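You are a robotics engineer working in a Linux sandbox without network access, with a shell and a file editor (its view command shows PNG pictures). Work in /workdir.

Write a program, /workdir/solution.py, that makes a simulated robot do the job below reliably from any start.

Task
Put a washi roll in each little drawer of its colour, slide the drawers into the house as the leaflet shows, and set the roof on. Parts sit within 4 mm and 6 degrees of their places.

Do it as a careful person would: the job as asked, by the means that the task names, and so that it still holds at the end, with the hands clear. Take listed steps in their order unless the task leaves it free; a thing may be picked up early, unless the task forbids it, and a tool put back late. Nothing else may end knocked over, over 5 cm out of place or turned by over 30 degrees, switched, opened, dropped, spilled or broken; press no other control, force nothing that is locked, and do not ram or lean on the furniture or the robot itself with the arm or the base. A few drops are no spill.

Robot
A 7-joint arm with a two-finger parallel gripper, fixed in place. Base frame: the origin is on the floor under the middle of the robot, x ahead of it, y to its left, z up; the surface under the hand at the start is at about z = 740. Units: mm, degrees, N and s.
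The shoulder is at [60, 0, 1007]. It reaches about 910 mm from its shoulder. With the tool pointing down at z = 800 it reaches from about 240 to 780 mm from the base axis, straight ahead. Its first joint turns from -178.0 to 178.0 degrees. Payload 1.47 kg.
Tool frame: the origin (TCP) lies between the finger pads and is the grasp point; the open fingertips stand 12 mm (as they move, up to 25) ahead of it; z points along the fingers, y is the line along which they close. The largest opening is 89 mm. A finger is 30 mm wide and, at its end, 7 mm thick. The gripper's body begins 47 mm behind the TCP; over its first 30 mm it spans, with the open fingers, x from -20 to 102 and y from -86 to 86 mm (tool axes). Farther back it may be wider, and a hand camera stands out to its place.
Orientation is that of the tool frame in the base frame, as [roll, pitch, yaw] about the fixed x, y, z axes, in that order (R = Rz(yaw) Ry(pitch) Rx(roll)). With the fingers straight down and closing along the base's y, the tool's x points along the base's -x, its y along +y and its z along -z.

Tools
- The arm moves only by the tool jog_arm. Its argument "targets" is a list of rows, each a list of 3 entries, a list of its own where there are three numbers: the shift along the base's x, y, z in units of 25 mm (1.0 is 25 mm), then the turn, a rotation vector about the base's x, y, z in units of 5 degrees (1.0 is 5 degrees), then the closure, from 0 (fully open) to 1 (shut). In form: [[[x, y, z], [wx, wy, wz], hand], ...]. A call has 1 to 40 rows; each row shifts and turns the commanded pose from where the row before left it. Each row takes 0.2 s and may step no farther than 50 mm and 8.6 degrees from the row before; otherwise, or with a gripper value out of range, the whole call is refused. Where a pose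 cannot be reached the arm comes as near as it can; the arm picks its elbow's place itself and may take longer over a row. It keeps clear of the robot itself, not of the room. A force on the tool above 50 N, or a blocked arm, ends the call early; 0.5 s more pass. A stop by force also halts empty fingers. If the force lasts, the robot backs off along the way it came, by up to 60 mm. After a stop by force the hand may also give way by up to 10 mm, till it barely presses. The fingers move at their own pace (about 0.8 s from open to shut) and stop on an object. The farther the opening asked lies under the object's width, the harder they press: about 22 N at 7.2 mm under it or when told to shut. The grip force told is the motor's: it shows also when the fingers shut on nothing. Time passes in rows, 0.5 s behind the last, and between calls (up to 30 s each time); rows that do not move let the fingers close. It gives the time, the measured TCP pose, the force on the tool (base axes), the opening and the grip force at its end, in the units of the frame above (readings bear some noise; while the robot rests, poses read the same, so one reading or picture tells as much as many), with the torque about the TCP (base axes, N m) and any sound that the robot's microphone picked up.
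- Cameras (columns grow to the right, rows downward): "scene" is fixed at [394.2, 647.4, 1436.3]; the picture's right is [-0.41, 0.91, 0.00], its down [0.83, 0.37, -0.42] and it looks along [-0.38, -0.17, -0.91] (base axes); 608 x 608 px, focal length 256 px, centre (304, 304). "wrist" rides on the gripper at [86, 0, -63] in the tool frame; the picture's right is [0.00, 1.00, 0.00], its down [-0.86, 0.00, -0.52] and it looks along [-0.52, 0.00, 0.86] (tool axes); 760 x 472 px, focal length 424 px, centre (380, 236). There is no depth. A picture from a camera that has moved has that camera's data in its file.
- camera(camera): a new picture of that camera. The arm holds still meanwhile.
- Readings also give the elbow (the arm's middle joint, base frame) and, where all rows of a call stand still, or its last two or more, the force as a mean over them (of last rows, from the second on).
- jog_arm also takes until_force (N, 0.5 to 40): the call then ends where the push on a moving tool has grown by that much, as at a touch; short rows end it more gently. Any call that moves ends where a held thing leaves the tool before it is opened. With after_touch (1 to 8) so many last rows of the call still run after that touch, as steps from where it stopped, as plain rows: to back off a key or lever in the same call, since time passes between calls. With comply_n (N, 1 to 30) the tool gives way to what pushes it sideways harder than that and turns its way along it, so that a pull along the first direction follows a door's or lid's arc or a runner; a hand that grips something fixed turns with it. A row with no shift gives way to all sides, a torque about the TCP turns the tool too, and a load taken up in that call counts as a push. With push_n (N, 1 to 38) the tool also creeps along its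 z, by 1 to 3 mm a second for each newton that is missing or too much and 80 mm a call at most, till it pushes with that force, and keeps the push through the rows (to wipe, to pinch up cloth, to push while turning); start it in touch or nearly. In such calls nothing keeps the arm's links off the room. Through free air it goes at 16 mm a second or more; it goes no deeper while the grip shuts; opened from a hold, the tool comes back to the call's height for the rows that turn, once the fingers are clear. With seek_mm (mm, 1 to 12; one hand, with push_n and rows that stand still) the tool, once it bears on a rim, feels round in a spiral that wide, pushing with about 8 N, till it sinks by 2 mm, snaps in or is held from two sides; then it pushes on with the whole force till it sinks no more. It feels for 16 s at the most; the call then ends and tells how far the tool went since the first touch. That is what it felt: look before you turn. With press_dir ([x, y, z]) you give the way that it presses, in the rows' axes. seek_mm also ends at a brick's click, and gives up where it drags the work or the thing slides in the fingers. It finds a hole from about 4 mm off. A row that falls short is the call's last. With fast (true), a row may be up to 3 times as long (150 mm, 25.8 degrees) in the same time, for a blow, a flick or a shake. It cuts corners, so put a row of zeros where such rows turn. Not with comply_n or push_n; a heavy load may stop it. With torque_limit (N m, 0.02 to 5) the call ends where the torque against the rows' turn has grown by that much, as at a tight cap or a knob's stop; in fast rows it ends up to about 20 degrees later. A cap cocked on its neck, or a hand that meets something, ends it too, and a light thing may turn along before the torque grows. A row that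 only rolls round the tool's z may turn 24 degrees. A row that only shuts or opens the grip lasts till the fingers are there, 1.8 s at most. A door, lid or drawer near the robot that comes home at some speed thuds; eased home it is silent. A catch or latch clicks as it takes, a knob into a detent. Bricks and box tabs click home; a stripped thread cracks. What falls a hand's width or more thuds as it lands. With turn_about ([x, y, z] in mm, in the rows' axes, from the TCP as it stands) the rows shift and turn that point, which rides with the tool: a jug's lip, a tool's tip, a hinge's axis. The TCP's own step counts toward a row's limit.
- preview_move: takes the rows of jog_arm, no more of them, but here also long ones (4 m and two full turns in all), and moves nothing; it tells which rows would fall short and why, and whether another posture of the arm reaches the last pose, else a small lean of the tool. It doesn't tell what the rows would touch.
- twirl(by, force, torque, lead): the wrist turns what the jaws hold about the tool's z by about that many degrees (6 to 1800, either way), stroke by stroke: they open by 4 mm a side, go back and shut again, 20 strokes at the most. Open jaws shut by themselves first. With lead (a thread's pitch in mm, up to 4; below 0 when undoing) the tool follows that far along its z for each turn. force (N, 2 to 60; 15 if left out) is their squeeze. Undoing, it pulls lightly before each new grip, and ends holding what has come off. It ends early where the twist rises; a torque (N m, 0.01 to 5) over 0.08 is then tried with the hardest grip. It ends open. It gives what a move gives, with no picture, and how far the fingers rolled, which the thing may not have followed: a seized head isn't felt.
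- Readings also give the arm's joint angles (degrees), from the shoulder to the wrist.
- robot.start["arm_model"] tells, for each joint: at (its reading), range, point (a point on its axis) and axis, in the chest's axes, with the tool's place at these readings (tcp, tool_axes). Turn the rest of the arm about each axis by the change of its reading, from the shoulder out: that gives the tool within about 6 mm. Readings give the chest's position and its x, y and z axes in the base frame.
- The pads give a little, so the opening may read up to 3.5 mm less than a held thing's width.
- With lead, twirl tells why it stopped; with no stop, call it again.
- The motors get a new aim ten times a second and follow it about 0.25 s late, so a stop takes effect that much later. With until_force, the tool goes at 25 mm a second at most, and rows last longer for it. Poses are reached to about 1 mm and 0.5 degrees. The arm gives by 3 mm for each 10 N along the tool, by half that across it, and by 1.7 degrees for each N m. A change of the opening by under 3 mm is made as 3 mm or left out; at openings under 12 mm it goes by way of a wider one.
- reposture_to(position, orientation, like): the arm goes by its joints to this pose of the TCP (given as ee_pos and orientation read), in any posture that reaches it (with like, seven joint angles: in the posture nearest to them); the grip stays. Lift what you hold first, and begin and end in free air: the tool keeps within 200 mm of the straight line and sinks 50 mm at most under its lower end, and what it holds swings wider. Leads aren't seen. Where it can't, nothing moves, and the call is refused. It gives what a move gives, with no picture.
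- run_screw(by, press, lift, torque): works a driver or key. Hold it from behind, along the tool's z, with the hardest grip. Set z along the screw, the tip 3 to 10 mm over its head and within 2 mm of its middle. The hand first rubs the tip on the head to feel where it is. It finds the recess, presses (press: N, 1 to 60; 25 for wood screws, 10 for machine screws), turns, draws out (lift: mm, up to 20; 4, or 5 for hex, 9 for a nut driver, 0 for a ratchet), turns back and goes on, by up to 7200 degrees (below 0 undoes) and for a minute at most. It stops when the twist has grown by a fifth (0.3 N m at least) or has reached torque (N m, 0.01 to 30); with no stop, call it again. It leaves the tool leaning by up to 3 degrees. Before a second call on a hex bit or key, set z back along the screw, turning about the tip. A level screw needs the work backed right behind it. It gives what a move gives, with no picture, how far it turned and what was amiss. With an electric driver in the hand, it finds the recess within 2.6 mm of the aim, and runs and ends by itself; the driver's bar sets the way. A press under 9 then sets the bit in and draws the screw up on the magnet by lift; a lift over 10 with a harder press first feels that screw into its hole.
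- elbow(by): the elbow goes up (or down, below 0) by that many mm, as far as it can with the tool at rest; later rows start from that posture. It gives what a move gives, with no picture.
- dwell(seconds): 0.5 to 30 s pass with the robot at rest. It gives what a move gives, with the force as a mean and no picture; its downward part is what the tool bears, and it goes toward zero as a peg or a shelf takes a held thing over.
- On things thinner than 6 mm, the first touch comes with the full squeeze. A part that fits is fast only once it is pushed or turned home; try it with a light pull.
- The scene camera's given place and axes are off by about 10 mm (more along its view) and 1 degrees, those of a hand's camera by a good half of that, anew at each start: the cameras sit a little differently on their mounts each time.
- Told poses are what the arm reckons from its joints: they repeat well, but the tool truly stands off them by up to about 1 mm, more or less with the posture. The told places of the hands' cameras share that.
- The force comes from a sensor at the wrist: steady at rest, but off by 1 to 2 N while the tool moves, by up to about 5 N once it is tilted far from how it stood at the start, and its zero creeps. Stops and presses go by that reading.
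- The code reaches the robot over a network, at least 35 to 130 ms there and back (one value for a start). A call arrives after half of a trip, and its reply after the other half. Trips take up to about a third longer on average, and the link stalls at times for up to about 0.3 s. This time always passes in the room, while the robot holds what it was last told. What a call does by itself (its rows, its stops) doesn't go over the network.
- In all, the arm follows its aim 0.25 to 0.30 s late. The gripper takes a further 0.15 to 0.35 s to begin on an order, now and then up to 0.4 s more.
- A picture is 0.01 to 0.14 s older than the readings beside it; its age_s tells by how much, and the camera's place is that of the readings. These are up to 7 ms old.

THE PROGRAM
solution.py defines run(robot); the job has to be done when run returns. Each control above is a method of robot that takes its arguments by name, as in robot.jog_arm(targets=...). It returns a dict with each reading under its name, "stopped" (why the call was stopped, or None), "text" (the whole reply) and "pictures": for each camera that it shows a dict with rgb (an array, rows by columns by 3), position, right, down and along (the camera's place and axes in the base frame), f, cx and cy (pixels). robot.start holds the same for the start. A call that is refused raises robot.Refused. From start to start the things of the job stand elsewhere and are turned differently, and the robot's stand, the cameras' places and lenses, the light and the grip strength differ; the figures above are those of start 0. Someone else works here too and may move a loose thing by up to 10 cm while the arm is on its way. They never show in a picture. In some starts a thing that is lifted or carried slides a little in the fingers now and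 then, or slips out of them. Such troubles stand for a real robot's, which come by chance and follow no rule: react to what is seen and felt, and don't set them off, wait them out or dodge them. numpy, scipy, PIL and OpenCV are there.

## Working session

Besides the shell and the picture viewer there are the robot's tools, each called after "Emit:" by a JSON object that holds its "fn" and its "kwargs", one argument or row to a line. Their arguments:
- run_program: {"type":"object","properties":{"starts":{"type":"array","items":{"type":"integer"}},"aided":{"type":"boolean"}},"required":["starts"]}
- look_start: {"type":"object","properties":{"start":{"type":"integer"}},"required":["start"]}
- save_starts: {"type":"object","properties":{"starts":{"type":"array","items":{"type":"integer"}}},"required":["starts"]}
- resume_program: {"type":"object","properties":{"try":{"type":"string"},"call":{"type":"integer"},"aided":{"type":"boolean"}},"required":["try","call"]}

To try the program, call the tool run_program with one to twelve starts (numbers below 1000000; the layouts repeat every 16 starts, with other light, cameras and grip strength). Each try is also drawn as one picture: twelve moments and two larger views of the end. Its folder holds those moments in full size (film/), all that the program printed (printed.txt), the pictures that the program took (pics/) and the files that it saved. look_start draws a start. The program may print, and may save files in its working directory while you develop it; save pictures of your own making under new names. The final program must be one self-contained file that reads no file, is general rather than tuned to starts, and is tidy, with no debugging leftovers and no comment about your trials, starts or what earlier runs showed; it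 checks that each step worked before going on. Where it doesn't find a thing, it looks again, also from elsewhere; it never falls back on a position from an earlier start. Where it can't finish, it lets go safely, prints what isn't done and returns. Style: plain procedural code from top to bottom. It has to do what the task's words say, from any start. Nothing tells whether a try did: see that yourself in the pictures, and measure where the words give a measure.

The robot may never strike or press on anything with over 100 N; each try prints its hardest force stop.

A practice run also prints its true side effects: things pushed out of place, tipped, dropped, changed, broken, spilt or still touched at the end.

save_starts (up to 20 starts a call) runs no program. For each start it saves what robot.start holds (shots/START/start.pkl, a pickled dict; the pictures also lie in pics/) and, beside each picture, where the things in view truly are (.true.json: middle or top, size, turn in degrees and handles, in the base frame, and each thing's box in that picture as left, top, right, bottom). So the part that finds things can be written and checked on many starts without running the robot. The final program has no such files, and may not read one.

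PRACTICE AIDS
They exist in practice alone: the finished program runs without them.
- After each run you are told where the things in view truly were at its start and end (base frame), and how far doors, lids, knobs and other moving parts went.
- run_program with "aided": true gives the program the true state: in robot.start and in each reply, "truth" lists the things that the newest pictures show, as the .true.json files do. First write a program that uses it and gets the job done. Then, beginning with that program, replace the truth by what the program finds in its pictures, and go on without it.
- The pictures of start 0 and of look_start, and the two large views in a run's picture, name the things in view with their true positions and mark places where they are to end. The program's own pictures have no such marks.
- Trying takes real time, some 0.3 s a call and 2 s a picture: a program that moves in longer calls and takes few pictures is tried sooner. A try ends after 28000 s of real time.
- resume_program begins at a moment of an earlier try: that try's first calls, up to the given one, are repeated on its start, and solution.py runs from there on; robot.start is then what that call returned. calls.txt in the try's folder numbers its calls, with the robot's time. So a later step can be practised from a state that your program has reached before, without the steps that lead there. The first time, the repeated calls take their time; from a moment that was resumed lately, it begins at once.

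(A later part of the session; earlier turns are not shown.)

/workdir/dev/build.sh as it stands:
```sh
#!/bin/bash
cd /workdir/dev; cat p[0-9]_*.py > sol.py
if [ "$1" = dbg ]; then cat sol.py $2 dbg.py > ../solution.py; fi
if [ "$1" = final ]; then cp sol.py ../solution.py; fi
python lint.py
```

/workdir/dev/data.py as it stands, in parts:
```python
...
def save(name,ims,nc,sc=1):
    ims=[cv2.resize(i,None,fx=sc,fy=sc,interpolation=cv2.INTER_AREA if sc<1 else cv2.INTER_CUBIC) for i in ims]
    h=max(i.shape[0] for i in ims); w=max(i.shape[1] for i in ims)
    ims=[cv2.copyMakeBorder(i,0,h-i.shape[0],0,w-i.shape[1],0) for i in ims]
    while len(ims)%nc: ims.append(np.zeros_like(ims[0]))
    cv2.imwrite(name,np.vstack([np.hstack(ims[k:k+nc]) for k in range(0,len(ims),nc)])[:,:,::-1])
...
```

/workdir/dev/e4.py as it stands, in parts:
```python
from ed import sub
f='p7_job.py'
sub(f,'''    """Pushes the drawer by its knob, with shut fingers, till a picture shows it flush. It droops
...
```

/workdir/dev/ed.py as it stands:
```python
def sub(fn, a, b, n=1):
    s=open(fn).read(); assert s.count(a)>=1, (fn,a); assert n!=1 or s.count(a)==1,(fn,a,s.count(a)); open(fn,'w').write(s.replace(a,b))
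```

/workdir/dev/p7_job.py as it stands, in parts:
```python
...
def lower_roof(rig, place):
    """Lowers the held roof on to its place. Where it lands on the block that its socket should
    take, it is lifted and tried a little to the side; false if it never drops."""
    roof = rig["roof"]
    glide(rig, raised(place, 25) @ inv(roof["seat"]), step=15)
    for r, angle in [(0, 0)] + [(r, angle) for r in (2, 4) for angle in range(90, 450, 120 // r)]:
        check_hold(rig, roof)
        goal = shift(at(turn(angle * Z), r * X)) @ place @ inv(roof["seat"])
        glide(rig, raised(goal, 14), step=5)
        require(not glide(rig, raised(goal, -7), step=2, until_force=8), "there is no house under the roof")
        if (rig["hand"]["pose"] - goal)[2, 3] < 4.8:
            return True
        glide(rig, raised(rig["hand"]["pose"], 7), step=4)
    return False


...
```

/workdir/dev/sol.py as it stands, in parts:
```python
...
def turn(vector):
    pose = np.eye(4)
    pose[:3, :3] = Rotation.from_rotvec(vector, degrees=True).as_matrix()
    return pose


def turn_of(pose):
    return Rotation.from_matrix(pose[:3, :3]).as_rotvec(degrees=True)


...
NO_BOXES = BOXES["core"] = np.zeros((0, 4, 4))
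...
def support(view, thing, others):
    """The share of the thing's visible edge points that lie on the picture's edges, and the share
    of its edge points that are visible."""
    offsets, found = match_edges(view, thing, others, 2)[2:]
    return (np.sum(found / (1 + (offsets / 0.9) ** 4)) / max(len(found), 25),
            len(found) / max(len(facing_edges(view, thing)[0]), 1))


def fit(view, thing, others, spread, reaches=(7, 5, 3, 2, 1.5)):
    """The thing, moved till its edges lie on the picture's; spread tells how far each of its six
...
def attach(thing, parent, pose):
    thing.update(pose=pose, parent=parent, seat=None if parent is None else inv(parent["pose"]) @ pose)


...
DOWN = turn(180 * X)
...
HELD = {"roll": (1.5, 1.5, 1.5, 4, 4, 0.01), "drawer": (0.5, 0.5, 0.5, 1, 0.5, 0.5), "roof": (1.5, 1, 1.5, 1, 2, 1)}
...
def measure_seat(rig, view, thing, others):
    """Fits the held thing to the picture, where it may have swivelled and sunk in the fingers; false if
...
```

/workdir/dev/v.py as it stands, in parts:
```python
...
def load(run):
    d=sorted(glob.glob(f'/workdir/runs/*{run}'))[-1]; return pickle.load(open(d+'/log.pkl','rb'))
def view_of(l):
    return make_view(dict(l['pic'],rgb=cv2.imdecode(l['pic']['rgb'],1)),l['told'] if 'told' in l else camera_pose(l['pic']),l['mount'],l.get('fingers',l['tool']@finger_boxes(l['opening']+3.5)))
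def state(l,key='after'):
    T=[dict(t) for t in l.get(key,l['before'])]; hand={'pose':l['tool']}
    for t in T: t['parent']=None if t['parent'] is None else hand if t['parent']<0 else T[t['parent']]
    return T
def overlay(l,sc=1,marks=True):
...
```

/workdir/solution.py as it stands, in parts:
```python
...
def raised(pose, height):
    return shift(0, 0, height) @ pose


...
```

View /workdir/dev/t.png

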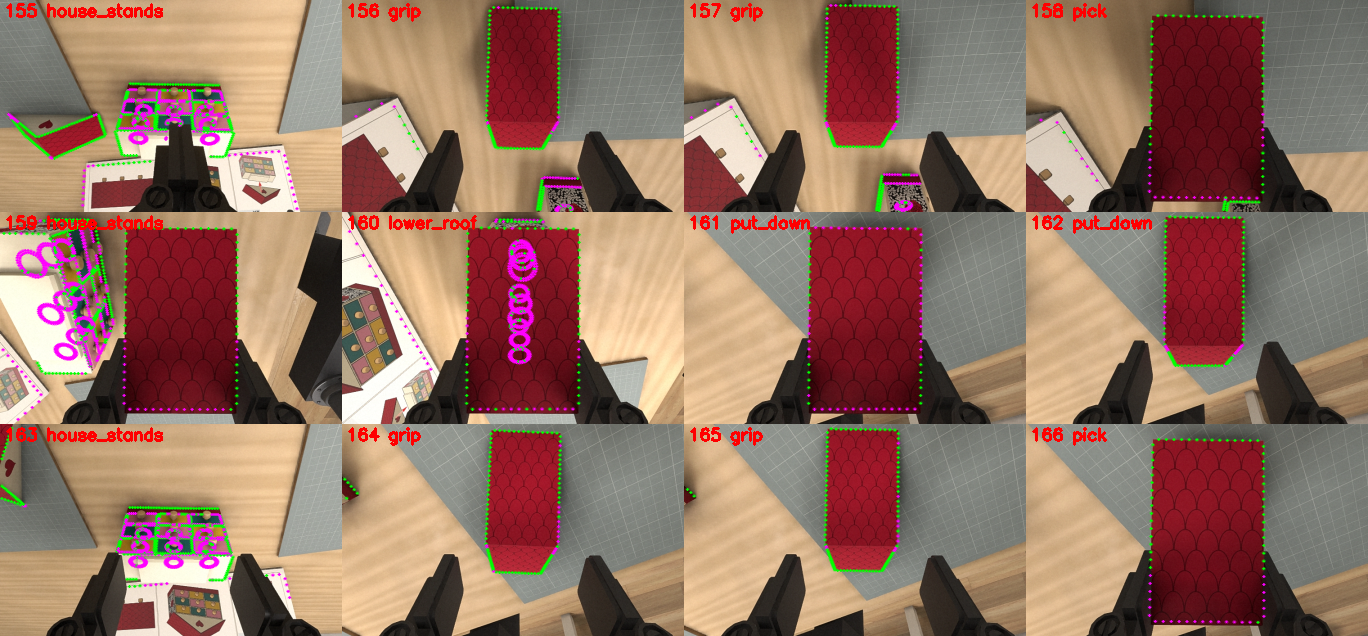

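```bash
cd /workdir/dev; cat > q14.py <<'EOF'
from v import *
for run,ids in (('043_start137',(158,160,161,166,168,169,170,175,177)),('042_start125',None),('042_start122',None)):
    L=load(run); ids=ids or [i for i,l in enumerate(L) if l['where'][1].startswith('lower_roof')]
    for i in ids:
        l=L[i]; T=state(l,'before'); R=T[2]; rig=dict(things=T,hand=R['parent'],width=57.2,reply=dict(opening=l['opening'])); v=view_of(l)
        f=fit(v,R,NO_BOXES,4*np.array(HELD['roof']),(24,18,12,9,7,5,3,2,1.5)); S=inv(l['tool'])@f['pose']
        H=inv(T[1]['pose'])@f['pose']
        print(run[-3:],i,l['where'][1],'seat',S[:3,3],turn_of(DOWN@S@(turn(180*Z) if (DOWN@S)[0,0]<0 else np.eye(4))),'s %.2f'%f['support'],'in house',H[:3,3],l['opening'])
EOF
python q14.py; grep -n "roof" ../runs/043_start137/trace.txt ../runs/043_start141/trace.txt | cut -c1-140; python v.py 043_start141 165-172 sc=0.45 nc=4 marks=1
```

```text
137 158 pick:1194 seat [-7.  -2.3 43.3] [ 3.8 -1.4 -1.9] s 0.57 in house [204.1  65.7  43.5] 55.9
137 160 lower_roof:1575 seat [-6.9 -2.6 43.9] [ 4.  -2.3 -2.1] s 0.60 in house [  0.1   3.6 116.4] 55.9
137 161 put_down:1228 seat [-6.5 -2.2 43.2] [ 3.8 -1.9 -1.9] s 0.57 in house [ 206.8 -112.2   48.6] 55.9
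137 166 pick:1194 seat [-7.  -2.1 43.4] [ 3.6 -1.3 -2. ] s 0.58 in house [ 206.2 -111.4   43.6] 55.9
137 168 lower_roof:1575 seat [-6.9 -2.3 43.4] [ 3.6 -1.4 -2.1] s 0.58 in house [ -1.1   1.9 115.8] 55.9
137 169 lower_roof:1575 seat [-6.6 -1.9 43.4] [ 3.3 -1.8 -1.8] s 0.54 in house [ -0.2   1.7 104. ] 55.9
137 170 put_down:1228 seat [-5.8 -2.  43.4] [ 3.5 -2.8 -2. ] s 0.57 in house [ 206.5 -111.    48.6] 55.9
137 175 pick:1194 seat [-7.8 -1.8 43. ] [ 3.1 -1.3 -1.9] s 0.54 in house [ 206.7 -114.    43. ] 55.9
137 177 lower_roof:1575 seat [-7.5 -2.6 43.6] [ 3.9 -2.1 -2.5] s 0.60 in house [ -0.1   2.8 114.9] 55.9
125 154 lower_roof:1573 seat [-9.9 -0.1 40.8] [-0.2 30.1  0.2] s 0.91 in house [ -0.3   0.1 114.6] 56.0
125 155 lower_roof:1573 seat [-9.9 -0.1 40.9] [-0.2 30.1  0.3] s 0.91 in house [  0.7   0.1 102.3] 56.0
122 159 lower_roof:1573 seat [-3.9 -0.2 42.3] [0.5 9.4 0.2] s 0.66 in house [ -1.8   0.2 115. ] 56.2
122 160 lower_roof:1573 seat [-6.3  0.1 42. ] [ 0.  13.4  0.2] s 0.68 in house [  0.7   0.1 102.4] 56.2
122 161 lower_roof:1573 seat [-7.5  0.2 41.4] [-0.7 15.4  0.4] s 0.67 in house [ -0.3  -1.1 103.4] 56.2
../runs/043_start137/trace.txt:141:161-163 put_down roof
../runs/043_start137/trace.txt:153:170-172 put_down roof
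../runs/043_start137/trace.txt:165:177-178 lower_roof True
../runs/043_start137/trace.txt:167:173-179 set_roof [-0.  -0.3 89.5]
../runs/043_start141/trace.txt:155:169-169 lose roof [287. 426. 780.]
../runs/043_start141/trace.txt:167:175-176 lower_roof True
../runs/043_start141/trace.txt:169:171-177 set_roof [ 0.7 -0.  89.3]
```

View /workdir/dev/t.png

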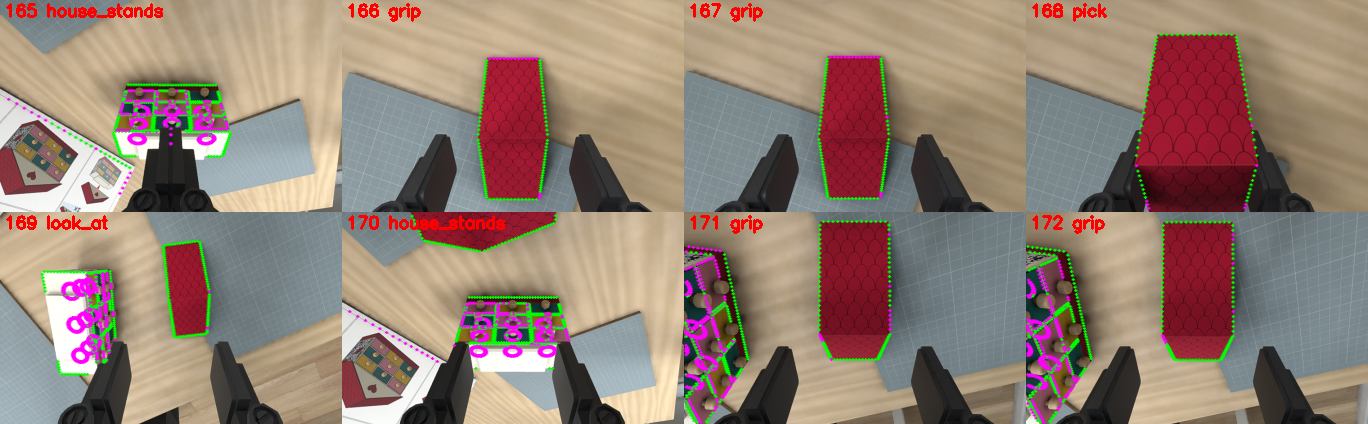

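```bash
cd /workdir/dev; cat > q15.py <<'EOF'
from v import *
import sol
ims=[]
for run in ('031_start98','039_start114','043_start130','043_start137','042_start122','042_start126','043_start128','043_start141','029_start74','043_start143','042_start118'):
    L=load(run); k=max(n for n in range(len(L)) if L[n]['where'][1].startswith('pick')); ids=[k]+[i for i in range(k+1,len(L)) if L[i]['where'][0].startswith('check_hold')][:2]
    S0=state(L[k],'before')[2]['seat']; out=[]
    for spread in ((1.5,1,1.5,1,2,1),(1.5,0.5,1.5,0.05,2,0.05)):
        sol.HELD['roof']=spread; S=S0; row=''
        for i in ids:
            l=L[i]; T=state(l,'before'); R=T[2]; attach(R,R['parent'],l['tool']@S); rig=dict(things=T,hand=R['parent'],width=57.2,reply=dict(opening=l['opening'])); v=view_of(l)
            measure_seat(rig,v,R,NO_BOXES); S=R['seat']; c=inv(S0)@S
            row+=' %.2f'%support(v,R,NO_BOXES)[0]
        out.append(f'{row} {c[:3,3]} {turn_of(c)}')
    print(run[-3:],' | '.join(out))
    if run in ('031_start98','039_start114'): ims+= [overlay(L[k],0.9)]
save('t.png',ims,2)
EOF
python q15.py
```

```text
t98  0.83 0.82 0.82 [ 0.7 -3.6  0.2] [-4.5 -0.8 -1.7] |  0.54 0.58 0.57 [ 0.1 -2.7 -3.1] [ -0.1 -11.2  -0.5]
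114  0.69 0.75 0.73 [-0.3 -3.9 -0.4] [-4.7 -1.  -1.6] |  0.05 0.08 0.06 [ 0. -0.  0.] [0. 0. 0.]
130  0.76 0.74 0.76 [ 0.  -3.6  0.7] [-4.8 -0.4 -1.7] |  0.08 0.11 0.11 [ 0. -0.  0.] [0. 0. 0.]
137  0.68 0.66 0.67 [ 0.3  0.2 -1.1] [-0.1  1.9 -0.1] |  0.68 0.70 0.67 [ 2.4  0.3 -0.1] [ 0.1  2.1 -0. ]
122  0.71 0.81 0.79 [-1.5  0.2  0.2] [-0.  -0.8  0.1] |  0.75 0.80 0.79 [-1.5  0.3  0.2] [ 0.  -0.8  0.1]
126  0.74 0.67 0.62 [0.9 0.1 0. ] [ 0.3  0.6 -0.1] |  0.67 0.64 0.64 [-3.4 -0.1  1.9] [ 0.  -0.5  0. ]
128  0.81 0.80 0.79 [-0.3 -0.3  0.1] [-0.3  0.   0.2] |  0.81 0.78 0.78 [-0.3 -0.1  0.2] [0. 0. 0.]
141  0.65 0.64 0.64 [-0.3 -0.3 -1.4] [-0.5 -1.8  0.2] |  0.65 0.64 0.63 [-2.3 -0.1 -0.1] [-0.2 -1.9  0. ]
t74  0.72 0.75 0.70 [-0.1 -0.4  0.3] [-0.2 -0.6 -0.1] |  0.70 0.72 0.71 [-0.1 -0.3  0. ] [-0.1 -0.4 -0.1]
143  0.88 0.90 0.89 [-1.4  0.1  1.1] [-0.1 -0.2 -0.2] |  0.87 0.88 0.88 [-1.5  0.2  0.9] [ 0.  -0.2 -0.1]
118  0.72 0.71 0.67 [ 0.1  0.7 -0.2] [ 0.5 -1.1  0.1] |  0.66 0.67 0.70 [-0.4  0.6 -0.4] [ 0.2 -1.   0. ]
```

View /workdir/dev/t.png

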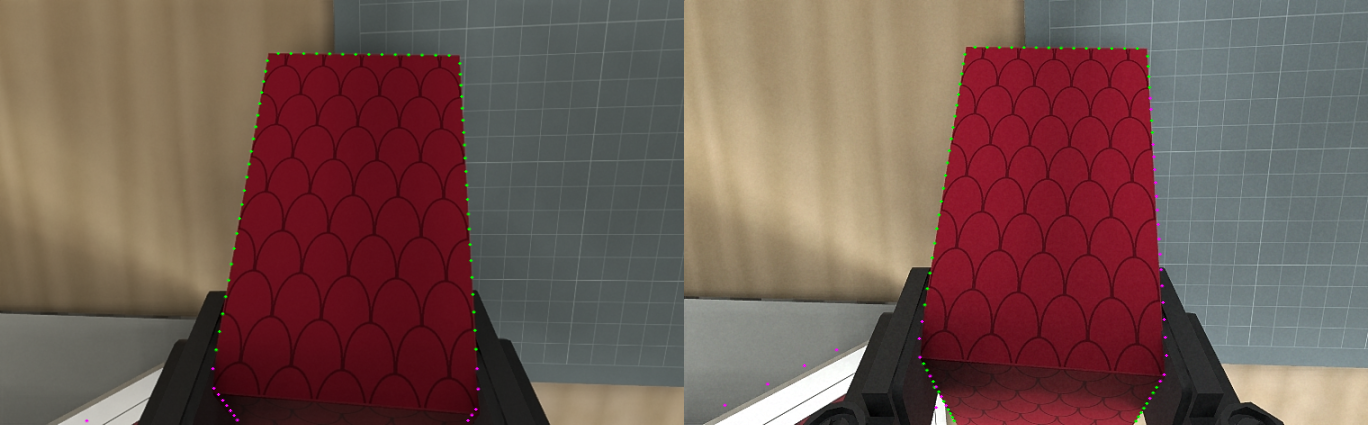

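```bash
cd /workdir/dev; python - <<'EOF'
from ed import sub
sub('p7_job.py','raised(goal, -7), step=2','raised(goal, -12), step=2')
EOF
./build.sh final; mkdir -p old8; cp p*.py old8/; cd ..; wc -l solution.py; awk 'length>120' solution.py | wc -l; grep -n -i "open(\|pickle\|debug\|truth\|start [0-9]\|trial[s ]\|run [0-9]\|TODO" solution.py | cut -c1-130; grep -n "print(" solution.py | cut -c1-130; python -c "import solution"
```

```text
1684 solution.py
0
456:            trial = fit(view, dict(thing, pose=upright @ turn(lean * axis) @ inv(top)), others, spread)
457:            best = trial if trial["support"] > best["support"] + 0.03 else best
1144:        trials = [fit(view, dict(model, pose=start), others, 4 * spread) for start in starts]
1145:        trials.append(fit(view, model, others, 6 * spread, (24, 18, 12, 9, 7, 5, 3, 2, 1.5)))
1146:        slid = max(trials, key=lambda trial: trial["support"])
1664:            print(f"Trouble: {trouble}.")
1678:        print("Done: the drawers are filled and in the house, and the roof is on.")
1683:    print(f"Not done: {len(empty_drawers(rig))} drawers lack their rolls, {9 - len(rig['cells'])} aren't in the house,"
```

Emit:
{"fn": "run_program", "kwargs": {
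  "starts": [144,145,146,147,148,149,150,151,152,153,154,155]
}}

```text
start 144: the program ran to its end; ended at 1088 s after 635 calls; force stops 0; side effects: none; picture: runs/044_start144/film.png
truly, at the start (base frame, mm): drawer house middle [172.0, 600.0, 789.0], turned -29.0 degrees; teal matchbox tray middle [-209.0, 467.0, 757.0], turned 111.0 degrees; teal washi roll middle [477.0, 493.0, 753.0], turned 105.0 degrees; yellow matchbox tray middle [-4.0, 496.0, 757.0], turned 176.0 degrees; yellow washi roll middle [432.0, 406.0, 751.0], turned 91.0 degrees; pink matchbox tray middle [-96.0, 646.0, 757.0], turned -1.0 degrees; pink washi roll middle [530.0, 625.0, 753.0], turned -95.0 degrees; yellow matchbox tray middle [-248.0, 543.0, 757.0], turned 79.0 degrees; yellow washi roll middle [368.0, 595.0, 753.0], turned 124.0 degrees; pink matchbox tray middle [-176.0, 647.0, 757.0], turned -1.0 degrees; pink washi roll middle [563.0, 441.0, 753.0], turned -111.0 degrees; teal matchbox tray middle [-118.0, 448.0, 757.0], turned -83.0 degrees; teal washi roll middle [539.0, 492.0, 753.0], turned -170.0 degrees; pink matchbox tray middle [-98.0, 551.0, 757.0], turned -1.0 degrees; pink washi roll middle [495.0, 403.0, 751.0], turned -106.0 degrees; teal matchbox tray middle [-16.0, 403.0, 757.0], turned 107.0 degrees
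truly, at the end (base frame, mm): drawer house middle [176.0, 607.0, 789.0], turned -27.0 degrees; teal matchbox tray middle [173.0, 601.0, 815.0], turned -27.0 degrees; yellow matchbox tray middle [173.0, 601.0, 765.0], turned -27.0 degrees; pink matchbox tray middle [173.0, 601.0, 790.0], turned -27.0 degrees; pink washi roll middle [134.0, 625.0, 814.0], turned -81.0 degrees; yellow matchbox tray middle [213.0, 580.0, 815.0], turned -27.0 degrees; pink matchbox tray middle [132.0, 620.0, 815.0], turned -26.0 degrees; teal matchbox tray middle [213.0, 581.0, 790.0], turned -27.0 degrees; pink matchbox tray middle [213.0, 580.0, 765.0], turned -27.0 degrees; teal matchbox tray middle [132.0, 620.0, 765.0], turned -26.0 degrees; yellow matchbox tray middle [133.0, 621.0, 790.0], turned -27.0 degrees; card roof middle [175.0, 607.0, 856.0], turned 153.0 degrees; drawer house parts board middle [-118.0, 551.0, 743.0], turned -1.0 degrees; drawer house parts board middle [438.0, 565.0, 743.0], turned -2.0 degrees; drawer house leaflet middle [192.0, 878.0, 873.0], turned 0.0 degrees
Trouble: the pink roll isn't where it was.
Trouble: the pink roll slipped out of the fingers.
Done: the drawers are filled and in the house, and the roof is on.

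start 145: the program ran to its end; ended at 1061 s after 605 calls; force stops 0; side effects: none; picture: runs/044_start145/film.png
truly, at the start (base frame, mm): drawer house middle [147.0, 558.0, 789.0], turned -45.0 degrees; teal matchbox tray middle [-143.0, 422.0, 757.0], turned 178.0 degrees; teal washi roll middle [392.0, 468.0, 753.0], turned -66.0 degrees; yellow matchbox tray middle [10.0, 494.0, 757.0], turned -65.0 degrees; yellow washi roll middle [504.0, 544.0, 753.0], turned -35.0 degrees; pink matchbox tray middle [-92.0, 601.0, 757.0], turned 43.0 degrees; pink washi roll middle [369.0, 561.0, 753.0], turned -96.0 degrees; yellow matchbox tray middle [-85.0, 427.0, 757.0], turned 1.0 degrees; yellow washi roll middle [615.0, 439.0, 753.0], turned -171.0 degrees; pink matchbox tray middle [-178.0, 593.0, 757.0], turned -86.0 degrees; pink washi roll middle [342.0, 361.0, 753.0], turned 167.0 degrees; teal matchbox tray middle [-9.0, 658.0, 757.0], turned 93.0 degrees; teal washi roll middle [613.0, 536.0, 753.0], turned 37.0 degrees; pink matchbox tray middle [-79.0, 504.0, 757.0], turned 9.0 degrees; pink washi roll middle [568.0, 345.0, 751.0], turned 161.0 degrees; teal matchbox tray middle [3.0, 383.0, 757.0], turned -42.0 degrees
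truly, at the end (base frame, mm): drawer house middle [151.0, 565.0, 789.0], turned -44.0 degrees; teal matchbox tray middle [146.0, 560.0, 815.0], turned -44.0 degrees; yellow matchbox tray middle [146.0, 560.0, 765.0], turned -44.0 degrees; pink matchbox tray middle [146.0, 560.0, 790.0], turned -44.0 degrees; yellow matchbox tray middle [178.0, 529.0, 815.0], turned -45.0 degrees; pink matchbox tray middle [114.0, 591.0, 815.0], turned -44.0 degrees; teal matchbox tray middle [178.0, 529.0, 790.0], turned -44.0 degrees; pink matchbox tray middle [178.0, 529.0, 765.0], turned -44.0 degrees; teal matchbox tray middle [113.0, 591.0, 765.0], turned -44.0 degrees; yellow matchbox tray middle [114.0, 592.0, 790.0], turned -44.0 degrees; card roof middle [150.0, 565.0, 856.0], turned -44.0 degrees; drawer house parts board middle [-106.0, 522.0, 743.0], turned 1.0 degrees; drawer house leaflet middle [180.0, 798.0, 873.0], turned 0.0 degrees
Trouble: something is in the way of the yellow drawer.
Done: the drawers are filled and in the house, and the roof is on.

start 146: the program ran to its end; ended at 1084 s after 619 calls; force stops 0; side effects: none; picture: runs/044_start146/film.png
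truly, at the start (base frame, mm): drawer house middle [163.0, 504.0, 789.0], turned -112.0 degrees; teal matchbox tray middle [-215.0, 390.0, 757.0], turned -29.0 degrees; teal washi roll middle [360.0, 386.0, 752.0], turned 33.0 degrees; yellow matchbox tray middle [51.0, 496.0, 757.0], turned 117.0 degrees; yellow washi roll middle [422.0, 553.0, 753.0], turned 89.0 degrees; pink matchbox tray middle [-71.0, 600.0, 757.0], turned 0.0 degrees; pink washi roll middle [540.0, 532.0, 753.0], turned -5.0 degrees; yellow matchbox tray middle [-80.0, 361.0, 757.0], turned -95.0 degrees; yellow washi roll middle [628.0, 585.0, 753.0], turned 121.0 degrees; pink matchbox tray middle [-151.0, 600.0, 757.0], turned 0.0 degrees; pink washi roll middle [629.0, 366.0, 753.0], turned 49.0 degrees; teal matchbox tray middle [-225.0, 513.0, 757.0], turned 80.0 degrees; teal washi roll middle [488.0, 425.0, 753.0], turned 8.0 degrees; pink matchbox tray middle [-71.0, 505.0, 757.0], turned 0.0 degrees; pink washi roll middle [386.0, 463.0, 753.0], turned -31.0 degrees; teal matchbox tray middle [1.0, 393.0, 757.0], turned -152.0 degrees
truly, at the end (base frame, mm): drawer house middle [167.0, 503.0, 789.0], turned -112.0 degrees; teal matchbox tray middle [161.0, 506.0, 815.0], turned -112.0 degrees; yellow matchbox tray middle [143.0, 464.0, 815.0], turned -112.0 degrees; pink matchbox tray middle [160.0, 506.0, 790.0], turned -112.0 degrees; yellow matchbox tray middle [161.0, 506.0, 765.0], turned -112.0 degrees; pink matchbox tray middle [178.0, 547.0, 815.0], turned -112.0 degrees; teal matchbox tray middle [144.0, 464.0, 790.0], turned -112.0 degrees; pink matchbox tray middle [144.0, 464.0, 765.0], turned -112.0 degrees; teal matchbox tray middle [178.0, 548.0, 765.0],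 turned -112.0 degrees; yellow matchbox tray middle [178.0, 548.0, 790.0], turned -112.0 degrees; card roof middle [166.0, 503.0, 856.0], turned 68.0 degrees; drawer house parts board middle [-91.0, 506.0, 743.0], turned 0.0 degrees; drawer house leaflet middle [174.0, 796.0, 873.0], turned 0.0 degrees
Trouble: the teal drawer doesn't sit right in the fingers.
Done: the drawers are filled and in the house, and the roof is on.

start 147: the program ran to its end; ended at 1126 s after 638 calls; force stops 0; side effects: none; picture: runs/044_start147/film.png
truly, at the start (base frame, mm): drawer house middle [110.0, 574.0, 789.0], turned -78.0 degrees; teal matchbox tray middle [-247.0, 415.0, 757.0], turned -45.0 degrees; teal washi roll middle [319.0, 417.0, 753.0], turned 90.0 degrees; yellow matchbox tray middle [-26.0, 602.0, 757.0], turned 72.0 degrees; yellow washi roll middle [311.0, 549.0, 751.0], turned -143.0 degrees; pink matchbox tray middle [-126.0, 636.0, 757.0], turned -94.0 degrees; pink washi roll middle [588.0, 615.0, 753.0], turned 117.0 degrees; yellow matchbox tray middle [-156.0, 452.0, 757.0], turned 164.0 degrees; yellow washi roll middle [377.0, 410.0, 753.0], turned -124.0 degrees; pink matchbox tray middle [-225.0, 639.0, 757.0], turned -35.0 degrees; pink washi roll middle [568.0, 485.0, 753.0], turned 9.0 degrees; teal matchbox tray middle [6.0, 699.0, 756.0], turned 134.0 degrees; teal washi roll middle [337.0, 614.0, 753.0], turned 93.0 degrees; pink matchbox tray middle [-116.0, 564.0, 757.0], turned 1.0 degrees; pink washi roll middle [587.0, 423.0, 753.0], turned -77.0 degrees; teal matchbox tray middle [-35.0, 415.0, 757.0], turned 75.0 degrees
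truly, at the end (base frame, mm): drawer house middle [116.0, 574.0, 789.0], turned -76.0 degrees; teal matchbox tray middle [120.0, 529.0, 790.0], turned -76.0 degrees; yellow matchbox tray middle [121.0, 529.0, 815.0], turned -76.0 degrees; pink matchbox tray middle [109.0, 573.0, 790.0], turned -77.0 degrees; yellow matchbox tray middle [109.0, 572.0, 765.0], turned -76.0 degrees; pink matchbox tray middle [99.0, 616.0, 815.0], turned -76.0 degrees; teal matchbox tray middle [109.0, 572.0, 815.0], turned -76.0 degrees; teal washi roll middle [113.0, 575.0, 814.0], turned -82.0 degrees; pink matchbox tray middle [121.0, 529.0, 765.0], turned -76.0 degrees; teal matchbox tray middle [99.0, 616.0, 765.0], turned -77.0 degrees; yellow matchbox tray middle [99.0, 616.0, 790.0], turned -76.0 degrees; card roof middle [116.0, 574.0, 856.0], turned -76.0 degrees; drawer house parts board middle [-136.0, 564.0, 743.0], turned 1.0 degrees; drawer house leaflet middle [167.0, 885.0, 873.0], turned 4.0 degrees
Trouble: the roof isn't where it was.
Done: the drawers are filled and in the house, and the roof is on.

start 148: the program ran to its end; ended at 1091 s after 627 calls; force stops 0; side effects: none; picture: runs/044_start148/film.png
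truly, at the start (base frame, mm): drawer house middle [473.0, -233.0, 789.0], turned 36.0 degrees; teal matchbox tray middle [250.0, 111.0, 757.0], turned -66.0 degrees; teal washi roll middle [337.0, -341.0, 751.0], turned -161.0 degrees; yellow matchbox tray middle [405.0, -29.0, 757.0], turned -77.0 degrees; yellow washi roll middle [289.0, -640.0, 751.0], turned 152.0 degrees; pink matchbox tray middle [495.0, 70.0, 757.0], turned -89.0 degrees; pink washi roll middle [305.0, -577.0, 753.0], turned 53.0 degrees; yellow matchbox tray middle [266.0, 224.0, 757.0], turned 70.0 degrees; yellow washi roll middle [440.0, -588.0, 753.0], turned 102.0 degrees; pink matchbox tray middle [495.0, 150.0, 757.0], turned -89.0 degrees; pink washi roll middle [418.0, -637.0, 753.0], turned 158.0 degrees; teal matchbox tray middle [520.0, 213.0, 757.0], turned -87.0 degrees; teal washi roll middle [424.0, -490.0, 753.0], turned -80.0 degrees; pink matchbox tray middle [375.0, 50.0, 757.0], turned -24.0 degrees; pink washi roll middle [357.0, -524.0, 753.0], turned -148.0 degrees; teal matchbox tray middle [504.0, -33.0, 757.0], turned -7.0 degrees
truly, at the end (base frame, mm): drawer house middle [468.0, -227.0, 789.0], turned 36.0 degrees; teal matchbox tray middle [509.0, -205.0, 790.0], turned 36.0 degrees; yellow matchbox tray middle [473.0, -233.0, 765.0], turned 36.0 degrees; pink matchbox tray middle [508.0, -206.0, 765.0], turned 36.0 degrees; yellow matchbox tray middle [509.0, -206.0, 815.0], turned 36.0 degrees; pink matchbox tray middle [436.0, -259.0, 815.0], turned 36.0 degrees; teal matchbox tray middle [473.0, -232.0, 815.0], turned 36.0 degrees; pink matchbox tray middle [472.0, -233.0, 790.0], turned 36.0 degrees; teal matchbox tray middle [436.0, -259.0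, 765.0], turned 36.0 degrees; yellow matchbox tray middle [436.0, -259.0, 790.0], turned 36.0 degrees; card roof middle [468.0, -227.0, 856.0], turned -144.0 degrees; drawer house leaflet middle [741.0, -210.0, 873.0], turned -86.0 degrees; drawer house parts board middle [401.0, -497.0, 743.0], turned -94.0 degrees
Done: the drawers are filled and in the house, and the roof is on.

start 149: the program ran to its end; ended at 1124 s after 636 calls; force stops 0; side effects: none; picture: runs/044_start149/film.png
truly, at the start (base frame, mm): drawer house middle [430.0, -243.0, 789.0], turned 73.0 degrees; teal matchbox tray middle [427.0, -2.0, 757.0], turned -22.0 degrees; yellow washi roll middle [422.0, -537.0, 753.0], turned -169.0 degrees; pink matchbox tray middle [492.0, 74.0, 757.0], turned -90.0 degrees; yellow washi roll middle [249.0, -445.0, 751.0], turned 127.0 degrees; pink matchbox tray middle [492.0, 154.0, 757.0], turned -90.0 degrees; pink washi roll middle [245.0, -603.0, 753.0], turned 65.0 degrees; teal matchbox tray middle [534.0, -12.0, 757.0], turned -84.0 degrees; teal washi roll middle [378.0, -357.0, 753.0], turned 167.0 degrees; pink matchbox tray middle [397.0, 74.0, 757.0], turned -90.0 degrees; pink washi roll middle [342.0, -467.0, 753.0], turned 18.0 degrees; teal matchbox tray middle [312.0, -35.0, 757.0], turned -40.0 degrees; yellow washi roll middle [443.0, -351.0, 751.0], turned 94.0 degrees; card roof middle [535.0, -370.0, 772.0], turned 88.0 degrees; drawer house leaflet middle [736.0, -166.0, 873.0], turned -84.0 degrees; drawer house parts board middle [404.0, -500.0, 743.0], turned -96.0 degrees
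truly, at the end (base frame, mm): drawer house middle [427.0, -245.0, 789.0], turned 73.0 degrees; teal matchbox tray middle [446.0, -204.0, 790.0], turned 73.0 degrees; yellow matchbox tray middle [446.0, -204.0, 815.0], turned 73.0 degrees; pink matchbox tray middle [446.0, -204.0, 765.0], turned 73.0 degrees; yellow matchbox tray middle [419.0, -289.0, 790.0], turned 73.0 degrees; pink matchbox tray middle [420.0, -290.0, 815.0], turned 73.0 degrees; teal matchbox tray middle [419.0, -290.0, 765.0], turned 73.0 degrees; pink matchbox tray middle [433.0, -247.0, 790.0], turned 73.0 degrees; teal matchbox tray middle [433.0, -247.0, 815.0], turned 73.0 degrees; yellow matchbox tray middle [433.0, -247.0, 765.0], turned 73.0 degrees; card roof middle [427.0, -245.0, 856.0], turned 73.0 degrees; drawer house leaflet middle [736.0, -166.0, 873.0], turned -84.0 degrees; drawer house parts board middle [404.0, -500.0, 743.0], turned -96.0 degrees
truly, parts that move: carton front wall turns from 90 (shut) to 0 (open) degrees: 0 at the start, 0 to 0 on the way, 0 at the end
Trouble: the pink roll slipped out of the fingers.
Done: the drawers are filled and in the house, and the roof is on.

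start 150: the program ran to its end; ended at 1036 s after 622 calls; force stops 0; side effects: none; picture: runs/044_start150/film.png
truly, at the start (base frame, mm): drawer house middle [167.0, 455.0, 789.0], turned -126.0 degrees; teal matchbox tray middle [-198.0, 323.0, 757.0], turned 113.0 degrees; teal washi roll middle [330.0, 290.0, 752.0], turned 56.0 degrees; yellow matchbox tray middle [-72.0, 447.0, 757.0], turned 0.0 degrees; yellow washi roll middle [406.0, 288.0, 752.0], turned -153.0 degrees; pink matchbox tray middle [-153.0, 542.0, 757.0], turned 0.0 degrees; pink washi roll middle [263.0, 362.0, 753.0], turned 128.0 degrees; yellow matchbox tray middle [-317.0, 322.0, 756.0], turned 113.0 degrees; yellow washi roll middle [491.0, 487.0, 753.0], turned -15.0 degrees; pink matchbox tray middle [-233.0, 542.0, 757.0], turned 0.0 degrees; pink washi roll middle [364.0, 384.0, 753.0], turned -125.0 degrees; teal matchbox tray middle [-79.0, 593.0, 757.0], turned 20.0 degrees; teal washi roll middle [260.0, 479.0, 751.0], turned 80.0 degrees; pink matchbox tray middle [-161.0, 460.0, 757.0], turned -66.0 degrees; pink washi roll middle [459.0, 406.0, 753.0], turned -177.0 degrees; teal matchbox tray middle [-52.0, 321.0, 757.0], turned -130.0 degrees
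truly, at the end (base frame, mm): drawer house middle [171.0, 451.0, 789.0], turned -123.0 degrees; teal matchbox tray middle [141.0, 416.0, 790.0], turned -123.0 degrees; yellow matchbox tray middle [164.0, 454.0, 765.0], turned -123.0 degrees; pink matchbox tray middle [140.0, 416.0, 765.0], turned -123.0 degrees; yellow matchbox tray middle [140.0, 417.0, 815.0], turned -124.0 degrees; pink matchbox tray middle [190.0, 492.0, 815.0], turned -123.0 degrees; teal matchbox tray middle [190.0, 492.0, 765.0], turned -123.0 degrees; pink matchbox tray middle [165.0, 454.0, 790.0], turned -124.0 degrees; teal matchbox tray middle [165.0, 454.0, 815.0], turned -124.0 degrees; yellow matchbox tray middle [189.0, 492.0, 790.0], turned -123.0 degrees; card roof middle [170.0, 450.0, 856.0], turned -123.0 degrees; drawer house leaflet middle [88.0, 795.0, 873.0], turned 12.0 degrees; drawer house parts board middle [-172.0, 447.0, 743.0], turned 0.0 degrees; drawer house parts board middle [408.0, 443.0, 743.0], turned -1.0 degrees
Trouble: the fingers can't get down to the teal drawer.
Done: the drawers are filled and in the house, and the roof is on.

start 151: the program ran to its end; ended at 1067 s after 630 calls; force stops 0; side effects: none; picture: runs/044_start151/film.png
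truly, at the start (base frame, mm): drawer house middle [158.0, 562.0, 789.0], turned -141.0 degrees; teal matchbox tray middle [-138.0, 338.0, 756.0], turned -32.0 degrees; teal washi roll middle [506.0, 365.0, 753.0], turned 37.0 degrees; yellow matchbox tray middle [35.0, 500.0, 757.0], turned -139.0 degrees; yellow washi roll middle [543.0, 437.0, 753.0], turned 28.0 degrees; pink matchbox tray middle [-71.0, 587.0, 757.0], turned 0.0 degrees; pink washi roll middle [418.0, 455.0, 753.0], turned 26.0 degrees; yellow matchbox tray middle [-37.0, 406.0, 757.0], turned -14.0 degrees; yellow washi roll middle [390.0, 512.0, 753.0], turned 38.0 degrees; pink matchbox tray middle [-151.0, 587.0, 757.0], turned 0.0 degrees; pink washi roll middle [565.0, 384.0, 753.0], turned 6.0 degrees; teal matchbox tray middle [-236.0, 551.0, 756.0], turned 108.0 degrees; teal washi roll middle [453.0, 377.0, 753.0], turned -77.0 degrees; pink matchbox tray middle [-72.0, 492.0, 757.0], turned 0.0 degrees; pink washi roll middle [591.0, 587.0, 753.0], turned 15.0 degrees; teal matchbox tray middle [51.0, 398.0, 757.0], turned -53.0 degrees
truly, at the end (base frame, mm): drawer house middle [160.0, 559.0, 789.0], turned -139.0 degrees; teal matchbox tray middle [155.0, 564.0, 815.0], turned -140.0 degrees; yellow matchbox tray middle [155.0, 565.0, 765.0], turned -140.0 degrees; pink matchbox tray middle [121.0, 534.0, 765.0], turned -140.0 degrees; yellow matchbox tray middle [190.0, 594.0, 790.0], turned -139.0 degrees; pink matchbox tray middle [189.0, 594.0, 815.0], turned -139.0 degrees; teal matchbox tray middle [121.0, 534.0, 790.0], turned -140.0 degrees; pink matchbox tray middle [155.0, 565.0, 790.0], turned -140.0 degrees; teal matchbox tray middle [189.0, 594.0, 765.0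], turned -139.0 degrees; yellow matchbox tray middle [121.0, 534.0, 815.0], turned -139.0 degrees; card roof middle [160.0, 559.0, 856.0], turned -140.0 degrees; drawer house leaflet middle [193.0, 846.0, 873.0], turned -1.0 degrees; drawer house parts board middle [-92.0, 492.0, 743.0], turned 0.0 degrees
Trouble: the teal roll isn't where it was.
Trouble: the roof doesn't sit true.
Done: the drawers are filled and in the house, and the roof is on.

start 152: the program ran to its end; ended at 1101 s after 615 calls; force stops 0; side effects: none; picture: runs/044_start152/film.png
truly, at the start (base frame, mm): drawer house middle [211.0, 481.0, 789.0], turned 122.0 degrees; teal matchbox tray middle [-243.0, 299.0, 757.0], turned -131.0 degrees; teal washi roll middle [339.0, 357.0, 753.0], turned 146.0 degrees; yellow matchbox tray middle [1.0, 459.0, 756.0], turned 162.0 degrees; yellow washi roll middle [301.0, 408.0, 753.0], turned 6.0 degrees; pink matchbox tray middle [-124.0, 536.0, 757.0], turned 1.0 degrees; pink washi roll middle [470.0, 494.0, 753.0], turned -7.0 degrees; yellow matchbox tray middle [-270.0, 395.0, 757.0], turned 157.0 degrees; yellow washi roll middle [546.0, 310.0, 753.0], turned 146.0 degrees; pink matchbox tray middle [-229.0, 543.0, 757.0], turned -63.0 degrees; pink washi roll middle [553.0, 476.0, 753.0], turned -84.0 degrees; teal matchbox tray middle [-5.0, 362.0, 757.0], turned 164.0 degrees; teal washi roll middle [305.0, 520.0, 753.0], turned -139.0 degrees; pink matchbox tray middle [-123.0, 441.0, 757.0], turned 1.0 degrees; pink washi roll middle [451.0, 434.0, 753.0], turned 95.0 degrees; teal matchbox tray middle [-85.0, 343.0, 757.0], turned -45.0 degrees
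truly, at the end (base frame, mm): drawer house middle [206.0, 478.0, 789.0], turned 123.0 degrees; teal matchbox tray middle [211.0, 482.0, 815.0], turned 123.0 degrees; yellow matchbox tray middle [212.0, 482.0, 765.0], turned 123.0 degrees; pink matchbox tray middle [186.0, 520.0, 765.0], turned 123.0 degrees; yellow matchbox tray middle [186.0, 520.0, 815.0], turned 123.0 degrees; pink matchbox tray middle [236.0, 444.0, 815.0], turned 124.0 degrees; teal matchbox tray middle [236.0, 444.0, 765.0], turned 123.0 degrees; pink matchbox tray middle [211.0, 482.0, 790.0], turned 123.0 degrees; teal matchbox tray middle [186.0, 519.0, 790.0], turned 123.0 degrees; yellow matchbox tray middle [236.0, 445.0, 790.0], turned 123.0 degrees; card roof middle [205.0, 479.0, 856.0], turned -57.0 degrees; drawer house parts board middle [440.0, 448.0, 743.0], turned 0.0 degrees; drawer house leaflet middle [132.0, 780.0, 873.0], turned 5.0 degrees
Trouble: the yellow roll slipped out of the fingers.
Done: the drawers are filled and in the house, and the roof is on.

start 153: the program ran to its end; ended at 1041 s after 596 calls; force stops 0; side effects: none; picture: runs/044_start153/film.png
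truly, at the start (base frame, mm): drawer house middle [133.0, 562.0, 789.0], turned -8.0 degrees; teal matchbox tray middle [-213.0, 390.0, 757.0], turned 9.0 degrees; teal washi roll middle [511.0, 463.0, 753.0], turned -108.0 degrees; yellow matchbox tray middle [-58.0, 586.0, 757.0], turned 35.0 degrees; yellow washi roll middle [276.0, 363.0, 753.0], turned -38.0 degrees; pink matchbox tray middle [-166.0, 590.0, 757.0], turned 9.0 degrees; pink washi roll middle [529.0, 355.0, 753.0], turned -112.0 degrees; yellow matchbox tray middle [-297.0, 492.0, 757.0], turned 16.0 degrees; yellow washi roll middle [271.0, 468.0, 753.0], turned 136.0 degrees; pink matchbox tray middle [-245.0, 577.0, 757.0], turned 9.0 degrees; pink washi roll middle [358.0, 460.0, 753.0], turned 5.0 degrees; teal matchbox tray middle [-48.0, 381.0, 757.0], turned 74.0 degrees; teal washi roll middle [326.0, 369.0, 753.0], turned 90.0 degrees; pink matchbox tray middle [-150.0, 496.0, 757.0], turned 9.0 degrees; pink washi roll middle [445.0, 426.0, 753.0], turned -52.0 degrees; teal matchbox tray middle [-289.0, 356.0, 757.0], turned -81.0 degrees
truly, at the end (base frame, mm): drawer house middle [136.0, 576.0, 789.0], turned -5.0 degrees; teal matchbox tray middle [180.0, 565.0, 790.0], turned -5.0 degrees; yellow matchbox tray middle [135.0, 569.0, 765.0], turned -6.0 degrees; pink matchbox tray middle [135.0, 569.0, 790.0], turned -6.0 degrees; pink washi roll middle [91.0, 577.0, 814.0], turned -35.0 degrees; yellow matchbox tray middle [181.0, 565.0, 815.0], turned -6.0 degrees; pink matchbox tray middle [91.0, 573.0, 815.0], turned -5.0 degrees; teal matchbox tray middle [90.0, 572.0, 765.0], turned -5.0 degrees; pink matchbox tray middle [180.0, 564.0, 765.0], turned -5.0 degrees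; teal matchbox tray middle [135.0, 568.0, 815.0], turned -5.0 degrees; yellow matchbox tray middle [91.0, 573.0, 790.0], turned -5.0 degrees; card roof middle [136.0, 577.0, 856.0], turned 175.0 degrees; drawer house parts board middle [414.0, 471.0, 743.0], turned 0.0 degrees; drawer house parts board middle [-170.0, 494.0, 743.0], turned 9.0 degrees; drawer house leaflet middle [120.0, 820.0, 873.0], turned 7.0 degrees
Done: the drawers are filled and in the house, and the roof is on.

start 154: the program ran to its end; ended at 1019 s after 602 calls; force stops 0; side effects: none; picture: runs/044_start154/film.png
truly, at the start (base frame, mm): drawer house middle [179.0, 518.0, 789.0], turned -152.0 degrees; teal washi roll middle [469.0, 344.0, 753.0], turned -154.0 degrees; yellow matchbox tray middle [32.0, 464.0, 757.0], turned -9.0 degrees; yellow washi roll middle [567.0, 530.0, 753.0], turned -173.0 degrees; pink matchbox tray middle [-65.0, 566.0, 757.0], turned 63.0 degrees; pink washi roll middle [477.0, 427.0, 753.0], turned 142.0 degrees; yellow washi roll middle [631.0, 369.0, 753.0], turned 114.0 degrees; pink matchbox tray middle [-143.0, 590.0, 757.0], turned -4.0 degrees; pink washi roll middle [571.0, 411.0, 753.0], turned -112.0 degrees; teal matchbox tray middle [30.0, 622.0, 757.0], turned -174.0 degrees; teal washi roll middle [388.0, 643.0, 751.0], turned -104.0 degrees; pink matchbox tray middle [-80.0, 471.0, 757.0], turned -55.0 degrees; pink washi roll middle [369.0, 478.0, 751.0], turned -114.0 degrees; teal matchbox tray middle [6.0, 373.0, 757.0], turned 131.0 degrees; teal washi roll middle [623.0, 462.0, 753.0], turned 139.0 degrees; yellow matchbox tray middle [-150.0, 495.0, 757.0], turned -4.0 degrees
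truly, at the end (base frame, mm): drawer house middle [185.0, 506.0, 789.0], turned -148.0 degrees; teal matchbox tray middle [181.0, 512.0, 815.0], turned -148.0 degrees; yellow matchbox tray middle [180.0, 512.0, 765.0], turned -148.0 degrees; pink matchbox tray middle [142.0, 489.0, 765.0], turned -148.0 degrees; yellow matchbox tray middle [143.0, 488.0, 815.0], turned -148.0 degrees; pink matchbox tray middle [219.0, 536.0, 815.0], turned -148.0 degrees; teal matchbox tray middle [219.0, 536.0, 765.0], turned -148.0 degrees; pink matchbox tray middle [180.0, 513.0, 790.0], turned -148.0 degrees; teal matchbox tray middle [143.0, 489.0, 790.0], turned -149.0 degrees; yellow matchbox tray middle [219.0, 536.0, 790.0], turned -148.0 degrees; card roof middle [184.0, 507.0, 856.0], turned 32.0 degrees; drawer house leaflet middle [261.0, 817.0, 873.0], turned -10.0 degrees; drawer house parts board middle [-90.0, 492.0, 743.0], turned -4.0 degrees
Done: the drawers are filled and in the house, and the roof is on.

start 155: the program ran to its end; ended at 1123 s after 636 calls; force stops 0; side effects: none; picture: runs/044_start155/film.png
truly, at the start (base frame, mm): drawer house middle [430.0, -101.0, 789.0], turned -13.0 degrees; teal matchbox tray middle [514.0, 310.0, 757.0], turned -93.0 degrees; teal washi roll middle [246.0, -439.0, 752.0], turned 155.0 degrees; yellow matchbox tray middle [431.0, 40.0, 755.0], turned 54.0 degrees; yellow washi roll middle [414.0, -353.0, 753.0], turned 42.0 degrees; pink washi roll middle [301.0, -494.0, 753.0], turned 4.0 degrees; yellow matchbox tray middle [271.0, 278.0, 757.0], turned -127.0 degrees; yellow washi roll middle [347.0, -538.0, 753.0], turned -173.0 degrees; pink washi roll middle [492.0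, -370.0, 753.0], turned -96.0 degrees; teal matchbox tray middle [538.0, 41.0, 756.0], turned -48.0 degrees; teal washi roll middle [526.0, -264.0, 751.0], turned -4.0 degrees; pink washi roll middle [363.0, -450.0, 753.0], turned -116.0 degrees; teal washi roll middle [404.0, -517.0, 753.0], turned -76.0 degrees; yellow matchbox tray middle [386.0, 271.0, 757.0], turned -60.0 degrees; yellow washi roll middle [431.0, -270.0, 752.0], turned -49.0 degrees; card roof middle [536.0, -483.0, 772.0], turned 28.0 degrees
truly, at the end (base frame, mm): drawer house middle [435.0, -90.0, 789.0], turned -13.0 degrees; teal matchbox tray middle [433.0, -97.0, 815.0], turned -13.0 degrees; yellow matchbox tray middle [433.0, -96.0, 765.0], turned -13.0 degrees; pink matchbox tray middle [433.0, -96.0, 790.0], turned -13.0 degrees; yellow matchbox tray middle [477.0, -107.0, 815.0], turned -13.0 degrees; pink matchbox tray middle [389.0, -86.0, 815.0], turned -13.0 degrees; teal matchbox tray middle [390.0, -86.0, 765.0], turned -13.0 degrees; pink matchbox tray middle [477.0, -108.0, 765.0], turned -14.0 degrees; teal matchbox tray middle [477.0, -107.0, 790.0], turned -14.0 degrees; yellow matchbox tray middle [389.0, -86.0, 790.0], turned -13.0 degrees; card roof middle [436.0, -90.0, 856.0], turned -13.0 degrees; drawer house parts board middle [403.0, -417.0, 743.0], turned -88.0 degrees; drawer house leaflet middle [732.0, -128.0, 873.0], turned -83.0 degrees
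Done: the drawers are filled and in the house, and the roof is on.
```

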